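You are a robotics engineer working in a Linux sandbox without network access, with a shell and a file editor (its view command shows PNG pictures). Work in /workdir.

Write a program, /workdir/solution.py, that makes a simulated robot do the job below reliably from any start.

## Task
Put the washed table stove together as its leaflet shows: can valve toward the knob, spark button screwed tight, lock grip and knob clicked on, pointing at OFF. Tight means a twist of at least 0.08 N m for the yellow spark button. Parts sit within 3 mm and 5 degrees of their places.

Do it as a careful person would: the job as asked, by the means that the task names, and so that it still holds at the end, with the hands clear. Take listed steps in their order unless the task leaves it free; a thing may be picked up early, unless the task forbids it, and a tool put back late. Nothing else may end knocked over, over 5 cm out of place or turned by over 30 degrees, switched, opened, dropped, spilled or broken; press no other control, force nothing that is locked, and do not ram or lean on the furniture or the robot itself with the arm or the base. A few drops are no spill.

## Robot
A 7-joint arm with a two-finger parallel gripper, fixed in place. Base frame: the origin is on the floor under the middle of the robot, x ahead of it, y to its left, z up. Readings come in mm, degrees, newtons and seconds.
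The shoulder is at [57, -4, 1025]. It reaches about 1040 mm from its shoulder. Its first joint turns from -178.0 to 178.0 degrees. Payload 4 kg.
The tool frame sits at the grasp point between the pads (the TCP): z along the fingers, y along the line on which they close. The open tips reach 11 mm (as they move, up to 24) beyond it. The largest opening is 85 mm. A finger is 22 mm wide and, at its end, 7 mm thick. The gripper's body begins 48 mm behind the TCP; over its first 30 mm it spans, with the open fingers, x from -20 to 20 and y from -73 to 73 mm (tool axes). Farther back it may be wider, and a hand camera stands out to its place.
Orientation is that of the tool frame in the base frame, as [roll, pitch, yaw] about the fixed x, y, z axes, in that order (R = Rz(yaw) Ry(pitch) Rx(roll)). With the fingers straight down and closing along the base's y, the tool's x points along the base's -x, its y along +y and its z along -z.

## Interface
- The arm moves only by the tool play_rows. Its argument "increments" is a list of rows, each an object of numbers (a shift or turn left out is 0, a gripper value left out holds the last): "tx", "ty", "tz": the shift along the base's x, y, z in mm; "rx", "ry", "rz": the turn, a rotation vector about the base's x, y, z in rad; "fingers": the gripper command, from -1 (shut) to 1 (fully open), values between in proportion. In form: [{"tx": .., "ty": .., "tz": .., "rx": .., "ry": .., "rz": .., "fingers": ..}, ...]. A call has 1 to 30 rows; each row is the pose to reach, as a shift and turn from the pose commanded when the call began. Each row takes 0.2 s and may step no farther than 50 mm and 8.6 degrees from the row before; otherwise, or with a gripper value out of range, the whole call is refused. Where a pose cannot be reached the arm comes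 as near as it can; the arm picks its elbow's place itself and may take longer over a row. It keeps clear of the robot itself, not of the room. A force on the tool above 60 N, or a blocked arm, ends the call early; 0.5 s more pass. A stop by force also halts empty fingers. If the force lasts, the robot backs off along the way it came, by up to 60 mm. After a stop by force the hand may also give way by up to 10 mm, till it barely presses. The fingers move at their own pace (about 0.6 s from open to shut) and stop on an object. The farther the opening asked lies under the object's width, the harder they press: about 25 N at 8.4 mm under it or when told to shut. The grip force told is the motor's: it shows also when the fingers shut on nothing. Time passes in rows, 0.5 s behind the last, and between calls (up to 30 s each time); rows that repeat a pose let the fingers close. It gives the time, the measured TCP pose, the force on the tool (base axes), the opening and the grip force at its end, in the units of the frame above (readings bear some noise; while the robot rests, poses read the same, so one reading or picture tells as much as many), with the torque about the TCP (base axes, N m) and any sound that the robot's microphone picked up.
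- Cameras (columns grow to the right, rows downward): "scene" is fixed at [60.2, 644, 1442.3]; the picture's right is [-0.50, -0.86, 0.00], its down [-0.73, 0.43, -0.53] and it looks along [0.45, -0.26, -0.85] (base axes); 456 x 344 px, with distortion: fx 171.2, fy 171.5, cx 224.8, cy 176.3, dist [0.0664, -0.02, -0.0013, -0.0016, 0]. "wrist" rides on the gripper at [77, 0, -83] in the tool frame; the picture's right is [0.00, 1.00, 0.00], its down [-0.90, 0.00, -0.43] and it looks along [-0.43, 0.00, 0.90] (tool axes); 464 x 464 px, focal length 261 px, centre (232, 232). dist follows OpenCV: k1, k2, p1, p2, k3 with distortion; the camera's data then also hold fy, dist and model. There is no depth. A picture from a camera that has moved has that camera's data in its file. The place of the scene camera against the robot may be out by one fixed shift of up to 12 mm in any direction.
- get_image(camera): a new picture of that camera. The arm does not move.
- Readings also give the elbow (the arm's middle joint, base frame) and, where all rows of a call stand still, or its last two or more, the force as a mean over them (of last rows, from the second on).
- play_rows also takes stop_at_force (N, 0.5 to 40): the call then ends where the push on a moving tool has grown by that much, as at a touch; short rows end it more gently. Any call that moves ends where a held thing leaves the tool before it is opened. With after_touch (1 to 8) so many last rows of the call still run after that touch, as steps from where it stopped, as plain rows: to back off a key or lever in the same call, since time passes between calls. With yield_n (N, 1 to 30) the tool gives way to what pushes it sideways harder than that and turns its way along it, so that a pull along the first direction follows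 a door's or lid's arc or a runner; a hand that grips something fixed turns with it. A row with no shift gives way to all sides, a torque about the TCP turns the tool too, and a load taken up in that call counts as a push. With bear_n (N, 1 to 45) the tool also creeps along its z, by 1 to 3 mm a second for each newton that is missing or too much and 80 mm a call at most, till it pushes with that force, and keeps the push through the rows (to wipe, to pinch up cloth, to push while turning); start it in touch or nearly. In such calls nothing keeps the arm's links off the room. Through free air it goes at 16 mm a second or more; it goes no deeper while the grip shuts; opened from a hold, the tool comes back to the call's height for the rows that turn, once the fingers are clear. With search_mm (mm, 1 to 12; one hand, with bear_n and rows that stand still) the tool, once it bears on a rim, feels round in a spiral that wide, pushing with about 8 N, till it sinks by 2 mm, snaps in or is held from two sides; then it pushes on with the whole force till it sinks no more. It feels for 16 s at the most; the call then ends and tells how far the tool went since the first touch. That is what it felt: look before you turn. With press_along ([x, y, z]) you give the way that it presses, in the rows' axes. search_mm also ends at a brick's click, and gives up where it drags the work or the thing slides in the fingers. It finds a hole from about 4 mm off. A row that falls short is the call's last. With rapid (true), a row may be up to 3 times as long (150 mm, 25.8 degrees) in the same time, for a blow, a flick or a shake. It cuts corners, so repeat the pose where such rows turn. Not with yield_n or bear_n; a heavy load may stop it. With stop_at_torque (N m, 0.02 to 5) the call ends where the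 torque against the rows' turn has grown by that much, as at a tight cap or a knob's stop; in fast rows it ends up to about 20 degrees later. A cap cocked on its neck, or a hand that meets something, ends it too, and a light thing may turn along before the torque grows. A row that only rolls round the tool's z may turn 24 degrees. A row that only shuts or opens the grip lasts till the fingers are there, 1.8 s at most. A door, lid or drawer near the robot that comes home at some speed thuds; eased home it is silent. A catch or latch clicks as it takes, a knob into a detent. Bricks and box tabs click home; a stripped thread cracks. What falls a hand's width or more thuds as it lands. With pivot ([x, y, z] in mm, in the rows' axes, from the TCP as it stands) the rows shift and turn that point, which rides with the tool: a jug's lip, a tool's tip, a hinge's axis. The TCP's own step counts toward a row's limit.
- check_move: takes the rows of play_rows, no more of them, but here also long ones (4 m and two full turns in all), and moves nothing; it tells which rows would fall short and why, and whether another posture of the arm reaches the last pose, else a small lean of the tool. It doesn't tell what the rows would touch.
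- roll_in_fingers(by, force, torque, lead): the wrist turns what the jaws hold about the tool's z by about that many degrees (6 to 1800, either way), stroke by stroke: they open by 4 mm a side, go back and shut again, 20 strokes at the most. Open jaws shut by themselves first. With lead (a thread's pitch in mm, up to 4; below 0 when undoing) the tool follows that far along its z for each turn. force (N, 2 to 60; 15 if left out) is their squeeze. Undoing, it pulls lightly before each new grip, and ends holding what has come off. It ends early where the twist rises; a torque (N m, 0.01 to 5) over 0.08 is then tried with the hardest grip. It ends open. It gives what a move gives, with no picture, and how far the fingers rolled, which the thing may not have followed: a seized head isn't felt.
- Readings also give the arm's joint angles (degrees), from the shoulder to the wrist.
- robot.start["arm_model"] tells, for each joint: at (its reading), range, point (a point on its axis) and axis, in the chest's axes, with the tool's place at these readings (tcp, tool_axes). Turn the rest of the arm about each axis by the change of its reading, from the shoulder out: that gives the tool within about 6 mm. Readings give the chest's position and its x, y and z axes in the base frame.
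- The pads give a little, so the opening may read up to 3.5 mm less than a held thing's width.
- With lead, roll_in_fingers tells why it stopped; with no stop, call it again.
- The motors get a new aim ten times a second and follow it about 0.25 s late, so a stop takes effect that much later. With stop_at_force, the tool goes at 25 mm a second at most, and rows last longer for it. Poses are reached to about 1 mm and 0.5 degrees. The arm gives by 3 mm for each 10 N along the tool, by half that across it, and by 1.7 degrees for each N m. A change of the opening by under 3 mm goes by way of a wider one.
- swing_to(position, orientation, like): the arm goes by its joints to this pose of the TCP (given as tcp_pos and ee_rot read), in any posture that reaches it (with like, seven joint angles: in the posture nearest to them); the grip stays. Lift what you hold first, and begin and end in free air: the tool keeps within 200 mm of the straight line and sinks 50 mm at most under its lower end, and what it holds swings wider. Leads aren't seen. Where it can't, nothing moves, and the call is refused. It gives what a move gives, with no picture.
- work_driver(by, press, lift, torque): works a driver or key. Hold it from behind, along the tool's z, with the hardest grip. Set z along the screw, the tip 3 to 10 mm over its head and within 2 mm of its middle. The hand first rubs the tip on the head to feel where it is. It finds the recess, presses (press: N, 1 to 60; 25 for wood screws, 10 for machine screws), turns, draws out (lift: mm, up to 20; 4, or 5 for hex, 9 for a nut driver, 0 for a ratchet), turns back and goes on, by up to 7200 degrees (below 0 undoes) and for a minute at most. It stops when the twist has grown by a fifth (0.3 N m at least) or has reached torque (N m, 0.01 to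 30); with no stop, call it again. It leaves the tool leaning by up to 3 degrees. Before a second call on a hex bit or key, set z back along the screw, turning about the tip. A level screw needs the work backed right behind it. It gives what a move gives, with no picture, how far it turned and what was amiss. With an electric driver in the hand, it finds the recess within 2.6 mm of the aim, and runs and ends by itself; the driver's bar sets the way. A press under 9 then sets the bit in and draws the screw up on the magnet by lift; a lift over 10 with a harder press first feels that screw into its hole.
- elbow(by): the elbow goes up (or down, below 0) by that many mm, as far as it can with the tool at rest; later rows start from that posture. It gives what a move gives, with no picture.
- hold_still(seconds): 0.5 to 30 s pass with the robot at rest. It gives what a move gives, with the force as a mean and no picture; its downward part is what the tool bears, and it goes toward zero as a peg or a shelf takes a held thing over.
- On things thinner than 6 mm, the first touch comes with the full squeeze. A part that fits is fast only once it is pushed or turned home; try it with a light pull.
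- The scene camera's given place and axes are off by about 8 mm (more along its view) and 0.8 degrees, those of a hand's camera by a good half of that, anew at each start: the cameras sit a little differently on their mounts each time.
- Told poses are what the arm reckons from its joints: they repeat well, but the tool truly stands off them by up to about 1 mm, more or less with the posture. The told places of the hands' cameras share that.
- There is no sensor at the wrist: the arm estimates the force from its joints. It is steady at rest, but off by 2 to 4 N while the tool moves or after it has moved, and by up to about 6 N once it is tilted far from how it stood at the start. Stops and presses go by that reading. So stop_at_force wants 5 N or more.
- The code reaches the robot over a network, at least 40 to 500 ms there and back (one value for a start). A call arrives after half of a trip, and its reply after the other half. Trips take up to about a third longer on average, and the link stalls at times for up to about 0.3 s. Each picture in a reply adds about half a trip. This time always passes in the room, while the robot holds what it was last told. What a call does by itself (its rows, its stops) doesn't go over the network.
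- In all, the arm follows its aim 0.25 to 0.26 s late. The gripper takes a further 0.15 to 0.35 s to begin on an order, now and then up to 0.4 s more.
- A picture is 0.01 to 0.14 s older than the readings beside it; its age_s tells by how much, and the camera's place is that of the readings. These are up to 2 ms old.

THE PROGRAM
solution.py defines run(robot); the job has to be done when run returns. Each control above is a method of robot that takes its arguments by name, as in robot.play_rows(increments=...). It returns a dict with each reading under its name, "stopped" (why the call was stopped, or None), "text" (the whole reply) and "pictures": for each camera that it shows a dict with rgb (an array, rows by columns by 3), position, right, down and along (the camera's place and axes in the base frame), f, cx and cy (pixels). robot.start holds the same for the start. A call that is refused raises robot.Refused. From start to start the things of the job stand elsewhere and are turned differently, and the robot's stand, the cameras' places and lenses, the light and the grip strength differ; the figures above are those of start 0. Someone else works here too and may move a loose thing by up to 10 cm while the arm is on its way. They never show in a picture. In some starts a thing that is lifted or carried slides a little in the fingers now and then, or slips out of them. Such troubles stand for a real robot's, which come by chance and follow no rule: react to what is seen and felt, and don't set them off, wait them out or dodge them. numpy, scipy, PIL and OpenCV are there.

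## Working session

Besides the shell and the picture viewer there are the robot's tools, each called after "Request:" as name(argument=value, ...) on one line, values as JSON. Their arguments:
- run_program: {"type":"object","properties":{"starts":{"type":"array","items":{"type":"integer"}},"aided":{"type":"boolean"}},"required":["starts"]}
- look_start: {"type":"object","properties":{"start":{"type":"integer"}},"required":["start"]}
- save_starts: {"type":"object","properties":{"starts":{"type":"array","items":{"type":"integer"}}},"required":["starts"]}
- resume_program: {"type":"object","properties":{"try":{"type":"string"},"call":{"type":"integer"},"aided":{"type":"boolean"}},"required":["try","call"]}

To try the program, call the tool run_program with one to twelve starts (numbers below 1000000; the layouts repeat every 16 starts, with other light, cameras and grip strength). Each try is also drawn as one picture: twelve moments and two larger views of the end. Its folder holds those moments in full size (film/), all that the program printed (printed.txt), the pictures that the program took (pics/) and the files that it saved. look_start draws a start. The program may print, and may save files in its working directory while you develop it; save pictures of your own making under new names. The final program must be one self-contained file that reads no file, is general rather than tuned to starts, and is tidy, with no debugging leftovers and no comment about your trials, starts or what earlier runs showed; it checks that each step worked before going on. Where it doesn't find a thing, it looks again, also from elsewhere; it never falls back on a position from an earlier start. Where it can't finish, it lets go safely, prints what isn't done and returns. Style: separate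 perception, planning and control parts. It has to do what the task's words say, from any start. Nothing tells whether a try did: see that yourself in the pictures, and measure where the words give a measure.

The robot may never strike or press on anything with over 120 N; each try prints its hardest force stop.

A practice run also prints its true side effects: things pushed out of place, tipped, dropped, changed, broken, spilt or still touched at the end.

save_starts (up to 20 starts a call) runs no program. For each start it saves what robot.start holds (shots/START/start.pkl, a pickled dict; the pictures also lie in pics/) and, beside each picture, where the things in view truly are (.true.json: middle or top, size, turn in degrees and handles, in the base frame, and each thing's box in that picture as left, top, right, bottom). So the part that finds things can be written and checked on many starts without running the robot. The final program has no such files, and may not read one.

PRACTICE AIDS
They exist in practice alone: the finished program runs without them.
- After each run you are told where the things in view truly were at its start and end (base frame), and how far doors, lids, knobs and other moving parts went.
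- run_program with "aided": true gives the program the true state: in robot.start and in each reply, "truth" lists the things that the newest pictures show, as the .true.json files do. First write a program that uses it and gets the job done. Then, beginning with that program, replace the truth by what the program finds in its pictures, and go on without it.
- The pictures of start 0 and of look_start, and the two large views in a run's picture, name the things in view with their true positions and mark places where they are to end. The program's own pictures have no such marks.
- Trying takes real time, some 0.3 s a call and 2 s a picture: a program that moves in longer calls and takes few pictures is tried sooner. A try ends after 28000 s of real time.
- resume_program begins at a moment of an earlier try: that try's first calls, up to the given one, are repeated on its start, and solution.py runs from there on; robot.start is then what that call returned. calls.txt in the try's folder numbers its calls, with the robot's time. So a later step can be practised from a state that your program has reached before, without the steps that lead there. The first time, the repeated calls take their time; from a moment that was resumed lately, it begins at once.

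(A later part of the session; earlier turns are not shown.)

```bash
cd /workdir && cat src/a_geo.py src/b_shape.py
```

```text
"""Puts the table stove together as its leaflet shows.

Perception   lays edge models of the stove and its parts over the pictures of the hand's camera (View, World, Load).
Planning     chooses grips, seats and ways that the arm can reach and that keep clear of everything (Arm, Planner).
Control      fits one part after the other with guarded moves, and checks each step (Hand, Job).
"""
import contextlib
import functools
import heapq
import itertools
import operator
from collections import Counter, namedtuple

import cv2
import numpy as np
from scipy import ndimage
from scipy.spatial import ConvexHull
from scipy.spatial.transform import Rotation


# ======================================================================================
# Geometry. A pose is a 4 x 4 matrix; lengths are in mm and angles in degrees.
# ======================================================================================

def shift(x=0.0, y=0.0, z=0.0):
    pose = np.eye(4)
    pose[:3, 3] = x, y, z
    return pose


def turn(x=0.0, y=0.0, z=0.0):
    """The turn with this rotation vector."""
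    pose = np.eye(4)
    pose[:3, :3] = cv2.Rodrigues(np.radians([float(x), float(y), float(z)]))[0]
    return pose


def twist(six):
    return shift(*six[:3]) @ turn(*six[3:])


def flat(x, y, z, yaw=0.0):
    return shift(x, y, z) @ turn(z=yaw)


def inverse(pose):
    back = np.eye(4)
    back[:3, :3] = pose[:3, :3].T
    back[:3, 3] = -pose[:3, :3].T @ pose[:3, 3]
    return back


def carry(pose, points):
    return np.asarray(points, float) @ pose[:3, :3].T + pose[:3, 3]


def rotation_vector(pose):
    return Rotation.from_matrix(pose[:3, :3]).as_rotvec(degrees=True)


def blend(a, b, share):
    """The pose at this share of the way from a to b."""
    way, rotation = b[:3, 3] - a[:3, 3], rotation_vector(b @ inverse(a))
    return shift(*(a[:3, 3] + way * share)) @ turn(*(rotation * share)) @ shift(*-a[:3, 3]) @ a


def angle_between(a, b):
    return np.linalg.norm(rotation_vector(b @ inverse(a)))


def yaw_of(pose):
    return np.degrees(np.arctan2(pose[1, 0], pose[0, 0]))


def tilt_of(pose):
    return np.degrees(np.arccos(np.clip(pose[2, 2], -1, 1)))


def wrap(angle, period=360.0):
    return (angle + period / 2) % period - period / 2


def gap(a, b):
    return np.linalg.norm(a[:3, 3] - b[:3, 3])


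def unit(vectors):
    return vectors / np.maximum(np.linalg.norm(vectors, axis=-1, keepdims=True), 1e-9)


def some(array, most):
    """At most so many rows, evenly chosen."""
    return array[np.linspace(0, len(array) - 1, min(len(array), most)).astype(int)]


def circle(radius, z, count):
    angle = np.arange(count) * 2 * np.pi / count
    return np.c_[radius * np.cos(angle), radius * np.sin(angle), np.full(count, z)]


def rectangle(x0, x1, y0, y1, z):
    return np.array([[x0, y0, z], [x1, y0, z], [x1, y1, z], [x0, y1, z]], float)


# ======================================================================================
# Models of the hand, the stove and its parts. Each part stands on z = 0 of its own frame.
# ======================================================================================

class Shape:
    """A rigid thing: convex solids, the edges that a picture shows, and round walls with an outline."""

    def __init__(self, spacing=3.0):
        self.spacing = spacing
        self.points, self.tangents = np.zeros((0, 3)), np.zeros((0, 3))
        self.corners, self.faces, self.barrels = [], [], []

    def solid(self, corners):
        self.corners.append(np.asarray(corners, float))
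        self.faces.append(np.unique(ConvexHull(corners).equations.round(5), axis=0))
        return self

    def planes(self):
        """The planes of the finished shape by face and by solid; a solid with few faces repeats them."""
        most = max(map(len, self.faces))
        return np.stack([np.resize(faces, (most, 4)) for faces in self.faces], axis=1).astype(np.float32)

    def heights(self, vectors, weight):
        """How far points (weight 1) lie over each plane, or how much ways (weight 0) rise over it."""
        columns = np.c_[vectors, np.full(len(vectors), weight)].T.astype(np.float32)
        return (self.planes.reshape(-1, 4) @ columns).reshape(*self.planes.shape[:2], len(vectors))

    def line(self, a, b):
        a, b = np.asarray(a, float), np.asarray(b, float)
        count = self.count(np.linalg.norm(b - a))
        along = (np.arange(count) + 1.0) / (count + 1)
        self.points = np.r_[self.points, a + along[:, None] * (b - a)]
        self.tangents = np.r_[self.tangents, np.tile(unit(b - a), (count, 1))]
        return self

    def count(self, length):
        return max(1, int(length / self.spacing))

    def loop(self, corners):
        for a, b in zip(corners, np.roll(corners, -1, axis=0)):
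            self.line(a, b)
        return self

    def hoop(self, radius, z, at=(0, 0)):
        round_ = circle(1.0, 0.0, max(12, self.count(2 * np.pi * radius)))
        self.points = np.r_[self.points, round_ * radius + [*at, z]]
        self.tangents = np.r_[self.tangents, np.cross([0, 0, 1], round_)]
        return self

    def prism(self, lower, upper):
        self.solid(np.r_[lower, upper]).loop(lower).loop(upper)
        for a, b in zip(lower, upper):
            self.line(a, b)
        return self

    def box(self, x0, x1, y0, y1, z0, z1, edges=True):
        lower, upper = rectangle(x0, x1, y0, y1, z0), rectangle(x0, x1, y0, y1, z1)
        return self.prism(lower, upper) if edges else self.solid(np.r_[lower, upper])

    def extrusion(self, outline, y0, y1):
        """The solid between two planes across y, with a convex outline given as (x, z)."""
        return self.solid([[x, y, z] for x, z in outline for y in (y0, y1)])

    def profile(self, outline, y0, y1):
        """The edges of such a solid."""
        for y in (y0, y1):
            self.loop(np.array([[x, y, z] for x, z in outline], float))
        for x, z in outline:
            self.line((x, y0, z), (x, y1, z))
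        return self

    def walls(self, outer, inner, height):
        """The solid between two loops of corners, from their level upward."""
        for k in range(len(outer)):
            foot = np.array([outer[k - 1], outer[k], inner[k], inner[k - 1]])
            self.solid(np.r_[foot, foot + [0, 0, height]])
        return self

    def rim(self, outer, inner, height):
        self.walls(outer, inner, height)
        return self.loop(outer + [0, 0, height]).loop(inner + [0, 0, height])

    def cylinder(self, radius, z0, z1, bore=0.0, at=(0, 0), top_radius=None):
        top_radius, middle = top_radius or radius, np.array([*at, 0.0])
        if bore:
            self.walls(circle(radius, z0, 12) + middle, circle(bore * 1.035, z0, 12) + middle, z1 - z0)
            self.hoop(bore, z1, at)
        else:
            self.solid(np.r_[circle(radius, z0, 16), circle(top_radius, z1, 16)] + middle)
        self.barrels.append((middle, radius, z0, top_radius, z1, self.count(1.5 * (z1 - z0))))
        return self.hoop(radius, z0, at).hoop(top_radius, z1, at)

    def edges_from(self, eye):
        """Points and directions of the edges and outlines, as seen from a place in the shape's frame."""
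        points, tangents = [self.points], [self.tangents]
        for middle, r0, z0, r1, z1, count in self.barrels:
            away = (eye - middle)[:2]
            distance = np.linalg.norm(away)
            radius = r0 + (r1 - r0) * (eye[2] - z0) / (z1 - z0)
            if distance <= abs(radius) * 1.2:
                continue
            for side in (-1, 1):
                angle = np.arctan2(away[1], away[0]) + side * np.arccos(radius / distance)
                out = np.array([np.cos(angle), np.sin(angle), 0.0])
                a, b = middle + r0 * out + [0, 0, z0], middle + r1 * out + [0, 0, z1]
                points.append(a + ((np.arange(count) + 1.0) / (count + 1))[:, None] * (b - a))
                tangents.append(np.tile(unit(b - a), (count, 1)))
        return np.concatenate(points), np.concatenate(tangents)

    def hides(self, eye, points, grown=-0.4):
        """Whether the shape, grown by so much, lies on the way from the eye to each point."""
        if not self.corners:
            return np.zeros(len(points), bool)
        slope = self.heights(points - eye, 0)
        slope[slope == 0] = 1e-9
        crossing = (grown - self.heights([eye], 1)) / slope
        enter, leave = np.where(slope < 0, crossing, 0).max(axis=0), np.where(slope > 0, crossing, 1).min(axis=0)
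        return (enter < leave).any(axis=0)

    def filling(self, count):
        """Points spread through the solids, the same ones at each call."""
        corners = np.concatenate(self.corners)
        points = np.random.default_rng(0).uniform(corners.min(axis=0), corners.max(axis=0), (20 * count, 3))
        return points[self.distance(points) < -0.3][:count]

    def skin(self, spacing):
        """Points on the faces of the solids."""
        points = []
        for corners in self.corners:
            for a, b, c in corners[ConvexHull(corners).simplices]:
                count = int(max(np.linalg.norm(b - a), np.linalg.norm(c - a), np.linalg.norm(c - b)) / spacing) + 1
                u, v = np.nonzero(np.tri(count + 1)[::-1])
                points.append(a + np.outer(u, b - a) / count + np.outer(v, c - a) / count)
        points = np.concatenate(self.corners + points)
        first = np.unique(np.rint(points / (0.7 * spacing)), axis=0, return_index=True)[1]
        return points[np.union1d(first, np.arange(sum(map(len, self.corners))))]

    def distance(self, points):
        """About how far each point lies outside the shape; below zero inside."""
        return self.heights(points, 1).max(axis=0).min(axis=0)


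def lying(shape, lean):
    """The pose in which a shape rests on the table when it is turned over by this rotation."""
    corners = carry(lean, np.concatenate(shape.corners))
    middle = (corners.min(axis=0) + corners.max(axis=0)) / 2
    return shift(-middle[0], -middle[1], -corners[:, 2].min()) @ lean


def tip_reach(opening):
    """How far the finger tips reach beyond the TCP."""
    return np.sqrt(57.5 ** 2 - (opening / 2 - 5.5) ** 2) - 33.0


def hand_shape(opening):
    """The fingers with their links and the gripper's body, in the tool frame."""
    half, tip = opening / 2, tip_reach(opening)
    knee, behind = np.interp(half, (0, 21, 42.5), (61, 67, 68)), np.interp(half, (0, 42.5), (-63, -87))
    slabs = [(11, [(half, tip), (half + 7, tip), (half + 8, tip - 38), (half, tip - 38)]),
             (12, [(half + 7, tip - 13), (half + 14, tip - 22), (half + 31, tip - 48), (half + 31, tip - 58),
                   (half + 2, tip - 46)]),
             (19, [(half + 14, tip - 40), (half + 3, tip - 38), (half + 1, tip - 46), (8, -80), (half + 31, tip - 60)]),
             (12, [(half + 31, tip - 48), (knee, behind + 4), (knee, behind - 5), (30, -92), (half + 20, tip - 55)])]
    hand = Shape().box(-37, 37, -42, 42, -140, -70, edges=False)
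    for side, (width, outline) in itertools.product((-1, 1), slabs):
        hand.solid([[x, side * y, z] for x in (-width, width) for y, z in outline])
    return hand


@functools.lru_cache(maxsize=None)
def hand_bulk(opening):
    """The hand with its camera and the wrist, and points on its surface."""
    hand = hand_shape(opening).box(-37, 37, -42, 42, -70, -62, edges=False)
    points = hand.skin(9.0)
    rest = Shape().box(30, 102, -28, 28, -125, -68, edges=False).cylinder(46, -290, -140)
    for corners in rest.corners:
        hand.solid(corners)
    return hand, np.r_[points, rest.skin(20.0)]


BURNER_AT, BAY_AT = (-52.6, 12.7), (92.5, 31.6)
TUBE_AT, KNOB_AT, LOCK_AT = (62.0, -74.1), (120.1, -72.0), (2.0, -93.1)
DECK, LEDGE, BAY_FLOOR, PAN_FLOOR = 58.0, 54.0, 9.5, 3.5


def case_shape():
    case = Shape(spacing=5.0)
    case.box(-145, 42.8, -105, 105, 6, DECK, edges=False).box(42, 145, -105, -39.2, 6, DECK, edges=False)
    case.walls(rectangle(40.1, 145, -42, 105, 6), rectangle(45.7, 139.3, -36.2, 99.5, 6), LEDGE - 6)
    case.box(45, 145, -37, 105, 6, BAY_FLOOR, edges=False).loop(rectangle(45.7, 139.3, -36.2, 99.5, BAY_FLOOR))
    case.line((-145, -105, DECK), (145, -105, DECK)).loop(rectangle(-145, 145, -105, 105, 6))
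    case.line((-145, -105, DECK), (-145, -80, DECK)).line((145, -105, DECK), (145, -42, DECK))
    for x, y, _ in rectangle(-145, 145, -105, 105, 0):
        case.line((x, y, 6), (x, y, DECK))
    case.rim(rectangle(-145, 40.1, -79.6, 105, DECK), rectangle(-140.4, 35.1, -75.2, 100.3, DECK), 6)
    case.rim(rectangle(40.1, 145, -42, 105, LEDGE), rectangle(42.8, 142.1, -39.2, 102.3, LEDGE), 10)
    case.spacing = 2.5
    case.cylinder(20, DECK, 73.8, 10.4, BURNER_AT).cylinder(10.5, DECK, 67.8, 7.9, TUBE_AT)
    return case.cylinder(2.9, DECK, 70, at=KNOB_AT).cylinder(2.9, DECK, 70, at=LOCK_AT)


def pan_shape():
    pan = Shape(spacing=4.0)
    outer = rectangle(-85.8, 85.8, -85.8, 85.8, 0)
    pan.rim(outer, rectangle(-83.4, 83.4, -83.4, 83.4, 0), 17.8).loop(outer)
    for k in range(4):
        quarter, slot = turn(z=90 * k), turn(z=45 + 90 * k)
        pan.solid(carry(quarter, np.r_[rectangle(-85, 22, 22, 85, 0), rectangle(-85, 22, 22, 85, PAN_FLOOR)]))
        pan.rim(carry(slot, rectangle(58.2, 99.4, -9.4, 9.4, PAN_FLOOR)),
                carry(slot, rectangle(60.5, 97.1, -7.1, 7.1, PAN_FLOOR)), 11.5)
    return pan.cylinder(39.5, PAN_FLOOR, 9.1, 37.4).hoop(22.1, PAN_FLOOR)


def support_shape():
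    support = Shape(spacing=2.0)
    support.extrusion([(-5, 0), (29, 0), (29, 40), (23, 48), (-5, 48)], -6, 6)
    support.extrusion([(-29, 38), (-5, 34), (-5, 48), (-29, 48)], -6, 6)
    return support.profile([(-4.7, 0), (28.8, 0), (28.8, 40), (23.2, 47.7), (-28.7, 47.7), (-28.7, 38.1), (-4.7, 34)],
                           -5.7, 5.7)


def cradle_shape():
    cradle = Shape().box(-45, 45, -66, 66, 0, 2, edges=False).loop(rectangle(-45.3, 45.3, -66.3, 66.3, 2))
    for side, (y0, y1) in itertools.product((-1, 1), ((-38, -26), (26, 38))):
        wedge = [(side * 15.6, 2), (side * 39.9, 2), (side * 39.9, 27.3), (side * 15.6, 6)]
        cradle.extrusion(wedge, y0, y1).profile(wedge, y0, y1)
    return cradle


def can_shape():
    can = Shape().cylinder(32.7, 0, 98.4).hoop(32.7, 4.4).hoop(32.7, 31.0)
    can.cylinder(16.5, 117.6, 123.6).cylinder(2.8, 123.6, 129.5)
    return can.solid(np.r_[circle(32.5, 98, 16), circle(31.5, 107, 16), circle(25, 115, 16), circle(16, 118, 16)])


def cover_shape():
    outer = rectangle(-48.5, 48.5, -70, 70, 0)
    cover = Shape().walls(outer, rectangle(-46, 46, -67.5, 67.5, 0), 29).loop(outer).loop(outer + [0, 0, 29])
    for corner in outer:
        cover.line(corner, corner + [0, 0, 29])
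    return cover.box(-48.5, 48.5, -70, 70, 26.5, 29, edges=False).box(-6, 6, -25, 25, 29, 45)


def chamfered_shape(radius, shoulder, top_radius, height):
    return Shape(spacing=1.5).cylinder(radius, 0, shoulder).cylinder(radius, shoulder, height, top_radius=top_radius)


class Kind:
    """A kind of thing: its shape, its colour, and the ways in which it can rest on the table.

    period is the turn about its z after which it looks the same, 0 for a round thing.
    coloured is the range of heights that bears the colour, and cover the share of it that shows the colour.
    leans are the turns that lay it over into its other rests.
    """

    def __init__(self, name, shape, tint, period=0, coloured=(0, 999), cover=0.7, merit=0.2, leans=()):
        self.name, self.shape, self.tint, self.period, self.cover = name, shape, tint, period, cover
        self.merit, self.filling = merit, (filling := shape.filling(150))
        self.marks = filling[(filling[:, 2] > coloured[0]) & (filling[:, 2] < coloured[1])][:24]
        self.corners = np.concatenate(shape.corners)
        self.middle = (self.corners.min(axis=0) + self.corners.max(axis=0)) / 2
        self.radius = np.linalg.norm(self.corners - self.middle, axis=1).max()
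        self.skin, self.round = shape.skin(25.0), bool(shape.barrels) and period in (0, 360)
        self.rests = [np.eye(4)] + [lying(shape, turn(*lean)) for lean in leans]
        self.usual_rests = self.rests[:1]

    def astray(self, pose, wanted):
        """By how many mm and degrees the thing at a pose is off another."""
        error = inverse(wanted) @ pose
        angle = np.hypot(tilt_of(error), wrap(yaw_of(error), self.period) if self.period else 0)
        return np.linalg.norm(carry(error, self.middle) - self.middle), angle

    def fits(self, pose, wanted):
        off, angle = self.astray(pose, wanted)
        return off < 2.7 and angle < 4.0

    def attitudes(self, step, least, most):
        """Orientations, so many degrees apart, that lean away from the nearest rest by an angle between the two."""
        count = int(41253 / step ** 2)
        for k in range(count):
            tilt, heading = np.degrees(np.arccos(1 - (2 * k + 1) / count)), 137.508 * k
            for spin in [heading] if self.round else np.arange(0, self.period - step / 2, step):
                attitude = turn(z=heading) @ turn(y=tilt) @ turn(z=spin - heading)
                nearest = max(attitude[2, :3] @ rest[2, :3] for rest in self.rests)
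                if least <= np.degrees(np.arccos(min(nearest, 1))) < most:
                    yield attitude


SIDE, BACK = (0, 90, 0), (0, 180, 0)
CASE = Kind("stove case", case_shape(), "red", 360, coloured=(40, 58), cover=0.3, merit=0.08)
STAND = Kind("drying stand", Shape().box(-30, 30, -30, 30, 0, 5).cylinder(16, 5, 20, 11), "grey", 90)
PAN = Kind("drip pan", pan_shape(), "grey", 90)
HEAD = Kind("burner head", Shape(spacing=2).cylinder(9.7, 0, 18).cylinder(22, 18, 22, top_radius=26)
            .cylinder(26.6, 22, 33.7, 20.7), "grey", leans=[(0, 50, 0), SIDE, BACK])
HEAD.usual_rests = HEAD.rests[:2] + [shift(z=5)]
CAP = Kind("burner cap", Shape(spacing=2).cylinder(19.5, 0, 6).cylinder(25.7, 6, 13.5)
           .solid(np.r_[circle(25, 13.5, 16), circle(8, 16, 16)]), "yellow", leans=[SIDE, BACK])
RING = Kind("wind ring", Shape().cylinder(43.9, 0, 26, 41.4), "black", cover=0.5, leans=[SIDE])
SUPPORT = Kind("pot support", support_shape(), "black", 360, cover=0.55, leans=[(90, 0, 0), (-90, 0, 0), SIDE, BACK])
CRADLE = Kind("can cradle", cradle_shape(), "grey", 180, merit=0.13)
CAN = Kind("gas can", can_shape(), "orange", coloured=(30, 62), cover=0.2, merit=0.15, leans=[SIDE])
COVER = Kind("can cover", cover_shape(), "black", 180, merit=0.15)
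BATTERY = Kind("battery", Shape(spacing=1.5).cylinder(7, 0, 49.5).hoop(7, 36), "green", coloured=(0, 26), cover=0.3,
               merit=0.09, leans=[SIDE, BACK])
BUTTON = Kind("spark button", chamfered_shape(13.8, 22.5, 11.7, 27), "yellow", leans=[SIDE, BACK])
LOCK = Kind("lock grip", chamfered_shape(9.8, 19.5, 6.7, 24.6), "blue", merit=0.14, leans=[SIDE, BACK])
KNOB = Kind("gas knob", chamfered_shape(17, 13, 16, 18.5).loop(rectangle(1, 15, -1.7, 1.7, 18.8)), "black", 360,
            cover=0.45, leans=[SIDE, BACK])
LOOSE = {PAN: 1, HEAD: 1, CAP: 1, RING: 1, SUPPORT: 4, CRADLE: 1, CAN: 1, COVER: 1, BATTERY: 1, BUTTON: 1, LOCK: 1,
         KNOB: 1, STAND: 1}
```

```bash
cd /workdir && cat src/f_plan.py
```

```text
Grip = namedtuple("Grip", "tool touch width wide loose cost")
Grip.__doc__ = """The tool and the middle of its touch in the part's frame, the part's width there, the openings for
coming to the part and for leaving it, and how poor a grip it is."""
Seat = namedtuple("Seat", "host pose entry caught drops room lean cost slant",
                  defaults=((0,), 4.0, 66.0, 0.0, np.eye(4)))
Seat.__doc__ = """A part's pose in the frame of the thing that bears it, how far it sinks into that place, the height
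under which it is caught in it, the heights from which it may be let go where the fingers cannot follow it, the most
room that they can have there, how far they may lean, how poor a choice it is, and how it is tilted on the way in."""
Plan = namedtuple("Plan", "cost thing grip seat drop")
UP = np.array([0.0, 0.0, 1.0])
BOWS = (0, 20, -20, 40, -40, 65, -65, 95, -95)


def pinches(point, headings, tilts, width, cost=0.0, wide=None, corner=0.0):
    """Grips whose finger tips reach a point of the part. At heading 0 they close along the part's y.

    A tilted tip brings its lower corner to the point, if that is to lie so far off the tip's middle.
    """
    for heading, flip, tilt in itertools.product(headings, (0, 180), tilts):
        tips = flat(*point, heading + flip) @ DOWN @ turn(y=tilt) @ shift(x=corner * np.clip(tilt / 20, -1, 1))
        yield Grip(tips @ shift(z=-tip_reach(width)), np.add(point, (0, 0, 5)), width, wide or min(width + 18, 85),
                   min(width + 5, 85), cost + (tilt / 40) ** 2)


def clasps(touch, headings, width, lean=(0, 0, 0), cost=0.8):
    """Grips from all round on a point of the part, for when it has fallen over; the pads' ends or corners hold it."""
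    for heading, flip, tilt in itertools.product(headings, (0, 180), range(-180, 180, 10)):
        frame = shift(*touch) @ turn(*lean) @ turn(z=heading + flip) @ DOWN @ turn(y=tilt)
        for aside, depth, poor in ((0, 10, 0.0), (0, 4.5, 0.3), (-8, 3.2, 0.7), (8, 3.2, 0.7)):
            yield Grip(frame @ shift(aside, 0, depth - tip_reach(width)), np.array(touch), width, min(width + 18, 85),
                       width + 5, cost + poor)


def spread_of(most, step=5):
    return range(-most, most + 1, step)


def can_grips(heights, leans, depth, cost=0.0):
    """Grips from the side whose finger tips pass the can's axis by this depth."""
    for heading, lean, height, flip in itertools.product(range(0, 360, 15), leans, heights, (0, 180)):
        tips = flat(0, 0, height, heading) @ DOWN @ turn(y=lean) @ turn(z=flip) @ shift(z=depth)
        yield Grip(tips @ shift(z=-tip_reach(65)), np.array([0, 0, height]), 65, 85, 70, cost + 0.03 * abs(height - 70))


def upright_grips(kind):
    all_round = range(0, 180, 15)
    if kind is PAN:
        yield from pinches((0, 0, PAN_FLOOR + 0.3), all_round, spread_of(45), 79, corner=8)
    elif kind is HEAD:
        yield from pinches((0, 0, 19), range(0, 180, 10), spread_of(65), 53.5)
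    elif kind is CAP:
        yield from pinches((0, 0, 7.5), all_round, spread_of(35), 51.5, corner=8)
    elif kind is RING:
        for heading in range(0, 360, 15):
            for height, cost in ((15, 0.0), (18, 0.6)):
                point = carry(turn(z=heading), (0, 42, height))
                yield from pinches(point, [heading], [*spread_of(30), -50, -40, 40, 50], 2.6, cost, wide=22)
    elif kind is SUPPORT:
        yield from pinches((11, 0, 28), [0], spread_of(50), 11.5)
        for height, cost in ((30, 1.8), (35, 2.1)):
            yield from pinches((0, 0, height), [90], spread_of(50), 57.5, cost, corner=6)
    elif kind is CRADLE:
        for side, (height, cost) in itertools.product((-1, 1), ((8, 0.0), (12, 0.5))):
            yield from pinches((side * 28, 0, height), [0], spread_of(30), 76, cost)
            for end in (-32, 32):
                yield from pinches((side * 28, end, height), [0], spread_of(30), 12, cost + 0.5)
            yield from pinches((0, side * 32, height + 4), [90], spread_of(45), 79.8, cost + 1.5)
    elif kind is CAN:
        yield from can_grips((70, 80), range(50, 131, 5), 7)
    elif kind is COVER:
        yield from pinches((0, 0, 31), [90], spread_of(50), 12, corner=10)
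        yield from pinches((0, 0, 32), [0], spread_of(50), 50, 0.7, corner=6)
    elif kind is BATTERY:
        yield from pinches((0, 0, 40), all_round, spread_of(40), 14, corner=6)
    elif kind is BUTTON:
        yield from pinches((0, 0, 14), all_round, spread_of(30, 10), 27.6, corner=6)
    elif kind is LOCK:
        yield from pinches((0, 0, 8), all_round, spread_of(30), 19.6, corner=6)
    elif kind is KNOB:
        yield from pinches((0, 0, 4), all_round, spread_of(30), 34, corner=6)


WAISTS = {HEAD: ([27], 53.5), CAP: ([10], 51.5), BATTERY: ([41, 25, 9], 14), BUTTON: ([14, 7], 27.6),
          LOCK: ([13, 6], 19.6), KNOB: ([8], 34)}


@functools.lru_cache(maxsize=None)
def grips_for(kind, fallen):
    grips = list(upright_grips(kind))
    if fallen and kind in WAISTS:
        heights, width = WAISTS[kind]
        grips += [grip for height in heights for grip in clasps((0, 0, height), range(0, 180, 30), width)]
    elif fallen and kind is SUPPORT:
        grips += [*clasps((12, 0, 27), [0], 11.5), *clasps((12, 0, 17), [90], 33.5),
                  *clasps((9, 0, 24), [0], 47.7, (90, 0, 0)), *clasps((0, 0, 40), [90], 57.5, cost=1.5)]
    elif fallen and kind is CAN:
        grips += [*can_grips((45, 60, 90), (60, 75, 90, 105), 7, 0.5),
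                  *can_grips((45, 60, 75, 90), (60, 75, 90, 105), 2, 1.5)]
    return grips


def seats_for(kind, world, spins=24):
    """The free places that the leaflet has for this kind of part, in all the turns that are as good as each other."""
    def host(wanted):
        return next(thing for thing in world.things if thing.kind is wanted)

    case, any_way = world.case, [turn(z=360 * k / spins) for k in range(spins)]
    if kind is PAN:
        return [Seat(case, flat(*BURNER_AT, DECK, yaw), 16, 3.5) for yaw in (0, 90, 180, 270)]
    if kind is HEAD:
        return [Seat(case, shift(*BURNER_AT, DECK) @ way, 16, 8) for way in any_way]
    if kind is CAP:
        return [Seat(host(HEAD), shift(z=28) @ way, 6, 3.2, room=0.5) for way in any_way]
    if kind is RING:
        return [Seat(host(PAN), shift(z=PAN_FLOOR) @ way, 6, 3.2, (0, 2, 4), 0.5) for way in any_way]
    if kind is SUPPORT:
        seats = [Seat(host(PAN), turn(z=yaw) @ shift(67.0, 0, PAN_FLOOR), 12, 6) for yaw in (45, 135, 225, 315)]
        fitted = [thing.pose for thing in world.things if thing.seat]
        return [seat for seat in seats if all(gap(pose, seated(seat)) > 10 for pose in fitted)]
    if kind is CRADLE:
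        level = [Seat(case, flat(*BAY_AT, BAY_FLOOR, yaw), 55, 15, (0, 4, 8, 12)) for yaw in (0, 180)]
        return level + [seat._replace(entry=66, drops=(14, 18), cost=3.0, slant=turn(x=tilt))
                        for seat, tilt in zip(level, (10, -10))]
    if kind is CAN:
        lying_in_bay = shift(*BAY_AT, 44.3) @ turn(x=90) @ shift(z=-64.8)
        return [Seat(case, lying_in_bay @ way, 53, 10, (0, 4, 8, 11), 1.0) for way in any_way]
    if kind is COVER:
        return [Seat(case, flat(*BAY_AT, LEDGE, yaw), 26, 5) for yaw in (0, 180)]
    if kind is BATTERY:
        return [Seat(case, shift(*TUBE_AT, 30.5) @ way, 38, 15, (0, 2, 4, 8, 12), 2.0) for way in any_way]
    if kind is BUTTON:
        return [Seat(case, shift(*TUBE_AT, 58.5) @ way, 23, 9, lean=8) for way in any_way]
    if kind is LOCK:
        return [Seat(case, shift(*LOCK_AT, 58.5) @ way, 12, 2, lean=31) for way in any_way]
    return [Seat(case, flat(*KNOB_AT, 58.5, -90), 12, 2, lean=31)]


def seated(seat, drop=0.0):
    """The pose of a part in its seat, or so far above it."""
    pose = seat.host.pose @ seat.pose if seat.host else seat.pose
    return shift(z=drop) @ pose @ seat.slant if drop else pose


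class Planner:
    """Chooses grips and ways that the arm can reach and that keep clear of everything on the table."""

    def __init__(self, arm, world):
        self.arm, self.world, self.failed = arm, world, []

    @staticmethod
    def clearance(tool, opening, things):
        return apart(*hand_bulk(round(opening)), tool, things)

    @staticmethod
    def risk(clearance, least, ample):
        return np.inf if clearance < least else 3 * max(0.0, (ample - clearance) / (ample - least)) ** 2

    def strain(self, tool, rise):
        return max(self.arm.strain(tool), self.arm.strain(shift(z=rise) @ tool))

    def way_out(self, tool, opening, things):
        """How the open hand best leaves a pose, straight up or back along its fingers, and its room on that way."""
        def room(way):
            return min(self.clearance(shift(*(way * far)) @ tool, opening, things) for far in (8, 18, 32))

        upward = room(UP)
        backward = room(-tool[:3, 2]) if upward < 1.0 else -np.inf
        return (-tool[:3, 2], backward) if backward > upward + 0.5 else (UP, upward)

    def table_risk(self, tool, grip):
        height = carry(tool, hand_bulk(round(grip.width))[1])[:, 2].min() - self.world.table
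        room = self.world.room_for(carry(tool, hand_bulk(round(grip.wide))[1]))
        return np.inf if height < 1.0 else 0.15 * max(0.0, 15 - room)

    def pick_risk(self, thing, grip):
        tool, world = thing.pose @ grip.tool, self.world
        risk = self.table_risk(tool, grip) + sum(gap(tool, other) < 15 and angle_between(tool, other) < 25
                                                 for other in self.failed)
        if risk < np.inf:
            risk += self.risk(self.clearance(tool, grip.wide, [thing]), 0.2, 1.0)
        if risk < np.inf:
            risk += self.risk(self.clearance(tool, grip.wide, world.all_but(thing)), 0.5, 8.0)
        return risk if risk == np.inf or self.way_out(tool, grip.wide, world.all_but())[1] > 0 else np.inf

    def place_risk(self, thing, plan):
        pose, grip, others = seated(plan.seat, plan.drop), plan.grip, self.world.all_but(thing)
        tool, least = pose @ grip.tool, min(0.0, plan.seat.room - 1.5)
        risk = self.table_risk(tool, grip)
        if risk < np.inf:
            risk += self.risk(min(self.clearance(tool, opening, others) for opening in (grip.width, grip.loose)),
                              least, plan.seat.room)
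        if risk < np.inf and self.way_out(tool, grip.loose, others + [Thing(thing.kind, pose)])[1] <= least:
            return np.inf
        return risk

    def choose(self, thing, seats, most=20.0, held=None, anyhow=False):
        """The cheapest way to grip a thing, unless it is held, and to bring it to one of the seats; or None.

        A best-first search: each stage adds to the cost of a plan, and the stages that take longest come last.
        """
        def reachable(plan):
            yield plan._replace(cost=plan.cost + self.strain(thing.pose @ plan.grip.tool, 50))

        def picked(plan):
            for wide, cost in ((plan.grip.wide, 0), (plan.grip.width + 8, 1.0), (plan.grip.width + 4, 3.0)):
                grip = plan.grip._replace(wide=min(wide, 85))
                risk = self.pick_risk(thing, grip)
                yield plan._replace(cost=plan.cost + cost + risk, grip=grip)
                if risk < 1.0:
                    return

        def reached(plan):
            tools = goals @ plan.grip.tool
            for k in np.flatnonzero(-tools[:, 2, 2] > steepness):
                seat, key = seats[k], (plan.grip.width, *np.rint(tools[k, :3] * [20, 20, 20, 0.5] + 0.123).ravel())
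                if key not in tried:
                    tried.add(key)
                    cost = plan.cost + seat.cost + self.strain(tools[k], seat.entry + 20)
                    yield from (plan._replace(cost=cost + 0.08 * drop, seat=seat, drop=drop) for drop in seat.drops)

        def placed(plan):
            yield plan._replace(cost=plan.cost + self.place_risk(thing, plan))

        if not seats:
            return None
        goals = np.array([seated(seat, seat.drops[0]) for seat in seats])
        steepness = np.cos(np.radians([seat.lean for seat in seats]))
        stages, order, tried = (reachable, picked, reached, placed), itertools.count(), set()
        grips = [held] if held else [grip for grip in grips_for(thing.kind, anyhow or tilt_of(thing.pose) > 1)
                                     if thing.pose[2] @ grip.tool[:, 2] < -0.3
                                     and (-goals[:, 2] @ grip.tool[:, 2] > steepness).any()]
        first = stages.index(reached) if held else 0
        heap = sorted((grip.cost, next(order), first, Plan(grip.cost, thing, grip, None, 0)) for grip in grips)
        while heap:
            _, _, stage, plan = heapq.heappop(heap)
            if stage == len(stages):
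                return plan
            for better in stages[stage](plan):
                if better.cost < most:
                    heapq.heappush(heap, (better.cost, next(order), stage + 1, better))
        return None

    def spare_spots(self, thing):
        """A few free places on the table, well apart, those first where the arm is most at ease."""
        world, others, spots, chosen = self.world, self.world.all_but(thing), [], []
        outline = np.r_[circle(thing.kind.radius, 8, 16), circle(thing.kind.radius / 2, 1, 16)]
        for x, y in itertools.product(range(-300, 451, 30), range(-275, 51, 25)):
            spot = world.on_table(*carry(world.case.pose, (x, y, 0))[:2])
            around = carry(spot, outline)
            room = min(other.kind.shape.distance(carry(inverse(other.pose), around)).min() for other in others)
            if world.over_table(spot[:3, 3], 0.5 * thing.kind.radius) and min(room, world.room_for(around)) > 8:
                far = abs(np.linalg.norm(spot[:2, 3] - self.arm.shoulder[:2]) - 500)
                spots.append((far / 100 + self.risk(room, 0, 90), len(spots), spot))
        for _, _, spot in sorted(spots):
            if all(gap(spot, other) > 90 for other in chosen):
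                chosen.append(spot)
        return chosen[:3]

    def homeward(self, thing):
        """The place where a thing first stood, as a list of one seat if it is still free."""
        kind, others = thing.kind, self.world.all_but(thing)
        free = thing.home is not None and apart(kind.shape, kind.skin, thing.home, others) > 3
        return [Seat(None, thing.home, 0, np.inf)] if free else []

    @staticmethod
    def layings(kind, pose, cost):
        """The seats on the table that leave a thing as at this pose, for all that can be seen."""
        spins, drops = (range(0, 360, 15), (0, 3)) if kind.round and tilt_of(pose) > 1 else ([0], (0,))
        return [Seat(None, pose @ turn(z=spin), 0, np.inf, drops, cost=cost) for spin in spins]

    def stages(self, thing, seats, spot):
        """The ways to lay a thing on a spot from which new grips bring it to a seat, each with their cost."""
        kind, pose, stages = thing.kind, thing.pose, []
        for rest in kind.rests:
            if tilt_of(rest) > min(tilt_of(pose) + 20, 120):
                continue
            goals, onward = seats + [stage for stage in stages if tilt_of(stage.pose) < tilt_of(rest) - 30], {}
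            for yaw in range(0, 360, 30):
                thing.pose, alike = spot @ turn(z=yaw) @ rest, yaw if tilt_of(rest) > 1 else yaw % (kind.period or 1)
                if alike not in onward:
                    onward[alike] = self.choose(thing, goals, 6.0 if tilt_of(rest) < 1 else 11.0)
                if onward[alike]:
                    stages += self.layings(kind, thing.pose, onward[alike].cost + 2.5)
        thing.pose = pose
        return stages

    def detour(self, thing, seats):
        """The cheapest way to lay a thing on the table so that new grips can bring it to a seat, or None."""
        plans = (self.choose(thing, self.stages(thing, seats, spot)) for spot in self.spare_spots(thing))
        homes = [home._replace(cost=8.0) for home in self.homeward(thing) if gap(home.pose, thing.pose) > 5]
        return next(filter(None, plans), None) or self.choose(thing, homes)

    def aside(self, thing, held=None):
        """The cheapest way to get a thing to a free place on the table, or None."""
        seats = [seat for spot in self.spare_spots(thing) if held or gap(spot, thing.pose) > 80
                 for rest in thing.kind.rests for yaw in range(0, 360, 30)
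                 for seat in self.layings(thing.kind, spot @ turn(z=yaw) @ rest, 1 + tilt_of(rest) / 20)]
        return self.choose(thing, seats + self.homeward(thing) * bool(held), held=held, anyhow=True)

    def in_the_way(self, kind):
        """What has to come off the stove before this kind can go on: stray parts, and the supports over the ring."""
        world = self.world
        others = [thing for thing in world.all_but(world.case) if thing.kind is not kind and world.on_stove(thing)]
        strays = [thing for thing in others if not thing.seat]
        return strays + [thing for thing in others if thing.seat and (kind, thing.kind) == (RING, SUPPORT)]

    def next_move(self, kind):
        """The best plan that brings a part of this kind to its seat or nearer to it, or that makes room; else None."""
        world, seats = self.world, seats_for(kind, self.world)
        if clearing := next(filter(None, map(self.aside, self.in_the_way(kind))), None):
            return clearing
        loose = [thing for thing in world.all_but(world.case) if not thing.seat and thing.kind is not STAND]
        things = [thing for thing in loose if thing.kind is kind]
        things = [thing for thing in things if thing.middle[2] > world.table + 50] or things
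        if kind is SUPPORT:
            seats = [max(seats, key=lambda seat: np.linalg.norm(seated(seat)[:3, 3] - self.arm.shoulder))]
        plans = [self.choose(thing, seats) for thing in things if kind is not KNOB or tilt_of(thing.pose) < 50]
        if min((plan.cost for plan in plans if plan), default=np.inf) > 3.0:
            plans += [self.detour(thing, seats) for thing in things]
        best = min(filter(None, plans), key=lambda plan: plan.cost, default=None)
        for thing in things:
            others = [other for other in world.near(thing.middle, thing.kind.radius + 60, thing) if other in loose]
            others.sort(key=lambda other: np.linalg.norm(other.middle - thing.middle) - other.kind.radius)
            best = best or next(filter(None, map(self.aside, [thing] + others)), None)
        return best

    def bulk(self, opening):
        """Points on the hand and its load, in the tool frame."""
        points, load = hand_bulk(round(opening))[1], self.world.load
        return np.r_[points, carry(load.held, load.thing.kind.skin)] if load else points

    def lift(self, tool, opening):
        """By how much the tool has to rise to be clear: with a load of what is near, else of all there is."""
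        world, points = self.world, carry(tool, self.bulk(opening))
        lift = world.table + 25 - points[:, 2].min()
        for thing in world.all_but():
            corners = carry(thing.pose, thing.kind.corners)
            low = points[points[:, 2] < corners[:, 2].max() + 15]
            if world.load and len(low):
                outline = ConvexHull(corners[:, :2]).equations
                low = low[(low[:, :2] @ outline[:, :2].T + outline[:, 2]).max(axis=1) < 35]
            if len(low):
                lift = max(lift, corners[:, 2].max() + 15 - low[:, 2].min())
        return max(lift, 0.0)

    def above(self, tool, opening):
        return self.arm.within_reach(shift(z=self.lift(tool, opening)) @ tool)

    def aloft(self, tool, opening):
        """The lowest pose from this one upward that is clear of the things and of the obstacles."""
        tool = self.above(tool, opening)
        while self.world.room_for(carry(tool, self.bulk(opening))) < 10:
            tool = self.arm.within_reach(shift(z=10) @ tool)
        return tool

    def route(self, start, roll, goal, opening):
        """Rows from the start to the goal that pass over the things and round the obstacles, or else over these too."""
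        def rooms(poses):
            return np.array([self.world.room_for(carry(pose, bulk)) for pose in poses])

        def bowed(bow):
            side = unit(np.cross(UP, goal[:3, 3] - start[:3, 3])) * bow
            return [self.arm.within_reach(shift(*side * np.sin(np.pi * k / (len(straight) - 1))) @ pose)
                    for k, pose in enumerate(straight)]

        step, bulk = 27.0 if self.world.load else 42.0, self.bulk(opening)
        straight = crossing(self.arm, start, roll, goal, step - 4)
        ends = list(zip((start, goal), rooms([start, goal])))
        needed = np.array([min(8, *(room - 3 + 0.2 * gap(pose, end) for end, room in ends)) for pose in straight])
        level = next((way for way in map(bowed, BOWS) if (rooms(way) >= needed).all()), straight)
        places = np.array([pose[:2, 3] for pose in level])
        distances, lifts = np.linalg.norm(places[:, None] - places, axis=2), np.zeros(len(level))
        for _ in range(10):
            poses = [self.arm.within_reach(shift(z=lift) @ pose) for lift, pose in zip(lifts, level)]
            short = np.maximum([self.lift(pose, opening) for pose in poses], 25 * (rooms(poses) < needed))
            if short.max() < 2:
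                break
            lifts = (lifts + short - 0.6 * np.maximum(distances - 15, 0)).max(axis=1)
        return through([start] + poses + [goal], step + 6)
```

```bash
cd /workdir && cat lg.sh; cat tmp/judge2.py; cat src/z_debug.py | head -140; ls runs | tail -25
```

```text
#!/bin/bash
# lg.sh run [from to]: events, or all lines between two calls
f=$(ls -d /workdir/runs/$1* | head -1)/log.txt
if [ -n "$2" ]; then awk -v a=$2 -v b=$3 '/^ #[0-9]+/{n=substr($1,2)+0} n>=a&&n<=b' $f | cut -c1-${W:-190}
else grep -v "^ #\|^   [a-z]\|^  insert\|REFIT burner head False .0.0" $f | uniq | sed 's/np.float64//g' | cut -c1-${W:-190}; fi
# judge2.py < lines "start: case_x case_y yaw | pan head cap ring s s s s cover knob lock button (x y each)"
import sys,numpy as np
B=np.array([-52.5,12.5]); S=[B+67*np.array([np.cos(a),np.sin(a)]) for a in np.radians([45,135,225,315])]
want=[[B]]*4+[S]*4+[[(92.5,31.5)],[(120,-72)],[(2,-93)],[(62,-74)]]; names='pan head cap ring s s s s cover knob lock button'.split()
for l in sys.stdin:
    n,r=l.split(':'); c,p=(np.array(x.split(),float) for x in r.split('|')); p=p.reshape(-1,2)-c[:2]
    def errs(y):
        a=np.radians(y); q=p@np.array([[np.cos(a),-np.sin(a)],[np.sin(a),np.cos(a)]])
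        return np.array([min(np.linalg.norm(x-np.array(w)) for w in ws) for x,ws in zip(q,want)])
    y=min(c[2]+np.arange(-.5,.51,.05),key=lambda y:(errs(y)[9:]**2).sum()); e=errs(y)
    print(n,f'max {e.max():.1f} ({names[e.argmax()]})',np.round(e,1))
np.set_printoptions(precision=1, suppress=True, linewidth=220)
RESUME=None
DROPS=0.0
LIMIT=1300
LOG=dict(calls=0,shots=[],truth=None,job=None,tag='',states={},skip=[],t0=time.time(),drop=None,dropped=Counter())
_print=print
LOGF=open('log.txt','w')
def print(*a,**k):
    if 'file' in k: return
    s=' '.join(map(str,a)); LOGF.write(s+'\n'); LOGF.flush()
    if s[:1] in 'abcdefghijklmnopqrstuvwxyz' or s[:4] in('Givi','Not ','The ','FAIL','EXC ','FORC'): _print(f"#{LOG['calls']}",s[:110])
def r1(x): return np.round(np.array(x,float),1).tolist()
def r2(x): return np.round(np.array(x,float),2).tolist()
def wrapm(cls,name):
    def deco(f):
        old=getattr(cls,name); setattr(cls,name,lambda self,*a,**k: f(old,self,*a,**k))
    return deco
class Spy:
    def __init__(s,robot): s.r=robot; s.start=robot.start; s.Refused=robot.Refused
    def __getattr__(s,name):
        def f(**a):
            if LOG['calls']>LIMIT or time.time()-LOG['t0']>4200: raise RuntimeError('limit')
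            try: d=getattr(s.r,name)(**a)
            except s.r.Refused as e: print(' REFUSED',name,str(e)[:300],LOG['job'].hand.reading['joint angles'],{k:r1(v) for k,v in a.items() if k!='increments'}); raise
            LOG['calls']+=1
            if name=='get_image': LOG['truth']=d.get('truth'); return d
            extra={k:v for k,v in d.items() if k not in('t','tcp_pos','ee_rot','wrist_force','moment','width','finger_force','joint angles','elbow',"joints allow a turn about the tool's z of",'stopped','text','pictures','truth','chest position','chest axes','mean force')}
            print(f" #{LOG['calls']} {name[:5]}{len(a.get('increments',[])) or ''} t={d['t']:.0f} z={d['tcp_pos'][2]:.1f} F={np.array(d['wrist_force'])} w={d['width']}/{d['finger_force']} q3={d['joint angles'][2]:.0f} q7={d['joint angles'][6]:.0f}",(d['stopped'] or '')[:70],{k:str(v)[:200] for k,v in extra.items() if k[:7]!='stopped'} or '')
            return d
        return f
@wrapm(Hand,'view')
def _(old,self,camera='wrist'):
    v=old(self,camera); w=LOG['job'].world
    LOG['shots'].append(dict(call=LOG['calls'],camera=camera,tag=LOG['tag'],truth=LOG['truth'],tool=v.tool,told=v.told,opening=self.opening,world=w and pack(w,room=w.room)))
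    print(f" #{LOG['calls']} pic"); return v
def truth_of(kind,mid):
    c=[t for t in LOG['truth'] or [] for k,K in KEY.items() if k in t['name'] and K is kind]
    return min(c,key=lambda t:np.linalg.norm(mid-t['centre'])) if c else None
def err(kind,pose):
    c=carry(pose,kind.corners); mid=carry(pose,kind.middle); t=truth_of(kind,mid)
    return f"err {r1(mid-t['centre'])} tilt {tilt_of(pose):.1f}/{t['tilt']}" if t else f"tilt {tilt_of(pose):.1f}"
GOT=[]; _settle=settle
def settle(*a,**k):
    r=_settle(*a,**k); GOT.append(r); del GOT[:-400]; return r
@wrapm(World,'refit')
def _(old,self,thing,views,*a,**k):
    p=thing.pose; r=old(self,thing,views,*a,**k)
    print('   refit' if r>=SHOWN else '   REFIT',thing.kind.name,round(float(r),2),r2(GOT[-1][1]),r1(twist_of(inverse(p)@GOT[-1][0])),err(thing.kind,thing.pose)); return r
@wrapm(World,'follow_case')
def _(old,self,views):
    p=self.case.pose; r=old(self,views); print('   follow' if r else '   FOLLOW','stove case',r,r2(GOT[-2][1]),r2(GOT[-1][1]),r1(twist_of(inverse(p)@self.case.pose)),err(CASE,self.case.pose)); return r
@wrapm(World,'sits')
def _(old,self,thing,seat,views):
    r=old(self,thing,seat,views)
    print('   sits' if r else '   SITS',thing.kind.name,r,*[f"{r2(l)} {r1(thing.kind.astray(p,seat))}" for p,l in GOT[-2:]],err(thing.kind,seat)); return r
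@wrapm(World,'seen_through')
def _(old,self,thing,pose,views):
    r=old(self,thing,pose,views)
    if r: print('   SEEN THROUGH',thing.kind.name,err(thing.kind,pose))
    return r
EX=[]
@wrapm(World,'examine')
def _(old,self,*a):
    r=old(self,*a); EX.append(r); return r
@wrapm(World,'recover')
def _(old,self,thing,views,point,seats):
    EX.clear(); GOT.clear(); t=time.process_time(); r=old(self,thing,views,point,seats)
    print('   RECOVER',thing.kind.name,round(float(r),2),f'{time.process_time()-t:.0f}s','seats',len(seats),[(round(float(l),2),int(tilt_of(p))) for l,p in sorted(EX,key=lambda e:-e[0])[:6]],'at',r1(carry(inverse(self.case.pose),thing.middle)),err(thing.kind,thing.pose)); return r
@wrapm(World,'recover_case')
def _(old,self,views):
    p=self.case.pose; r=old(self,views); print('   RECOVER case',r,r1(twist_of(inverse(p)@self.case.pose)),err(CASE,self.case.pose)); return r
FIT=[]
@wrapm(Load,'fit')
def _(old,self,*a):
    r=old(self,*a); FIT.append(r); return r
@wrapm(Load,'follow')
def _(old,self,view,hiders):
    FIT.clear(); h=self.held; old(self,view,hiders); k=self.thing.kind; plan=LOG['job'].plan; pose=view.tool@self.held
    far=any(self.held is f[1] for f in FIT[2:])
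    print('   SLID' if far else '   held',f'n={len(self.imprint.points)} {max(f[0] for f in FIT[:2]):.2f}/{max(f[0] for f in FIT[2:]):.2f}',r1(carry(self.held,k.middle)-carry(h,k.middle)),f'{angle_between(h,self.held):.1f}deg','over seat',r1(carry(pose,k.middle)-carry(seated(plan.seat),k.middle)),err(k,pose))
@wrapm(Planner,'next_move')
def _(old,self,kind):
    t=time.process_time(); p=old(self,kind); t=time.process_time()-t
    if p:
        a,b=p.thing.pose@p.grip.tool,seated(p.seat,p.drop)@p.grip.tool
        print(f"PLAN #{LOG['calls']} {p.thing.kind.name} {t:.0f}s cost {p.cost:.1f} grip {p.grip.cost:.1f} w{p.grip.width}/{p.grip.wide} lean {180-tilt_of(a):.0f}>{180-tilt_of(b):.0f} tilt {tilt_of(p.thing.pose):.0f}>{tilt_of(seated(p.seat)):.0f} drop {p.drop}",'' if p.seat.host else 'TO TABLE',r1(carry(inverse(self.world.case.pose),p.thing.middle)))
        LOG['drop']=None
        if RNG.random()<DROPS*0.3**LOG['dropped'][kind]: LOG['drop']=RNG.choice(['start','mid','end'])
    else: print(f"PLAN #{LOG['calls']} {kind.name} {t:.0f}s NONE")
    return p
@wrapm(Hand,'follow')
def _(old,self,poses,opening=None):
    if LOG['drop'] and self.held_width and LOG['job'].world.load and (LOG['drop']=='start' or LOG.get('travel')):
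        n=len(poses) if LOG['drop']!='mid' else max(1,int(len(poses)*RNG.random())); old(self,poses[:n],opening)
        p=self.pose; self.play(between(p,p@turn(y=RNG.uniform(-14,14)))); print('FORCED DROP',LOG['tag'],LOG['drop']); LOG['drop']=None; LOG['dropped'][LOG['job'].plan.thing.kind]+=1
        self.open(min(85,self.opening+8)); self.play([self.pose]*3,0)
        if self.opening>1.5: self.open(85)
        raise Trouble('it slipped out of the fingers')
    return old(self,poses,opening)
@wrapm(Job,'travel')
def _(old,self,*a):
    LOG['travel']=True
    try: return old(self,*a)
    finally: LOG['travel']=False
@wrapm(Job,'due')
def _(old,self): return [k for k in old(self) if k not in LOG['skip']]
@wrapm(Job,'attempt')
def _(old,self,kind):
    LOG['tag']=kind.name; LOG['states'][LOG['calls']]=pack(self,robot=self.hand.robot,room=self.world.room,reading=self.hand.reading); return old(self,kind)
for name in ('review','seek','let_go','find_stove_again','centre'):
    @wrapm(Job,name)
    def _(old,self,*a,name=name): print(f"  {name.upper()} #{LOG['calls']}"); return old(self,*a)
@wrapm(Job,'insert')
def _(old,self,plan,hops):
    c=LOG['calls']; r=old(self,plan,hops); print('  insert' if r and LOG['calls']-c<4 else '  INSERT',plan.thing.kind.name,r,LOG['calls']-c,'calls'); return r
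def run(robot):
    global RNG
    RNG=np.random.default_rng(int(abs(sum(robot.start['tcp_pos']))*10)+int(np.asarray(robot.start['pictures']['wrist']['rgb']).sum()) if robot.start.get('pictures') else 1)
    spy=Spy(robot)
    try:
        if RESUME:
            LOG['calls'],room,b=pickle.loads(zlib.decompress(base64.b64decode(RESUME)))
            job=LOG['job']=unpack(b,robot=spy,room=room.astype(float),reading=robot.start)
        else:
            job=LOG['job']=Job(spy); job.survey(); w=job.world
            print('MOUNT',twist_of(w.mount),'case',twist_of(w.case.pose),'bias',r2(job.hand.bias[:3,3]),'lost',[t.kind.name for t in w.things if t.lost])
        while job.due():
            try: job.assemble()
            except Failure as e:
                print('FAILED',e); LOG['skip'].append(job.due()[0])
                if job.plan: job.let_go(); job.plan=None
                if len(LOG['skip'])>1 or LOG['skip'][0] in(PAN,HEAD): break
    except Exception:
        print(traceback.format_exc().replace('\n','\n  ')); print('EXC ',LOG['tag'],traceback.format_exc().strip().split('\n')[-1][:200])
    print('end: cpu',round(time.process_time()),'wall',round(time.time()-LOG['t0']),'rss',resource.getrusage(resource.RUSAGE_SELF).ru_maxrss//1024)
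    w=LOG['job'].world
    pickle.dump(dict(shots=LOG['shots'],states=LOG['states'],last=w and pack(w,room=w.room),room=w and w.room is not None and np.clip(w.room,-100,100).astype(np.int8)),open('shots.pkl','wb'))
020_start57
020_start58
020_start59
021_start60
021_start61
021_start62
021_start63
021_start64
021_start65
021_start66
021_start67
021_start68
021_start69
021_start70
021_start71
022_start72
022_start73
022_start74
022_start75
022_start76
022_start77
022_start78
022_start79
022_start80
022_start81
```

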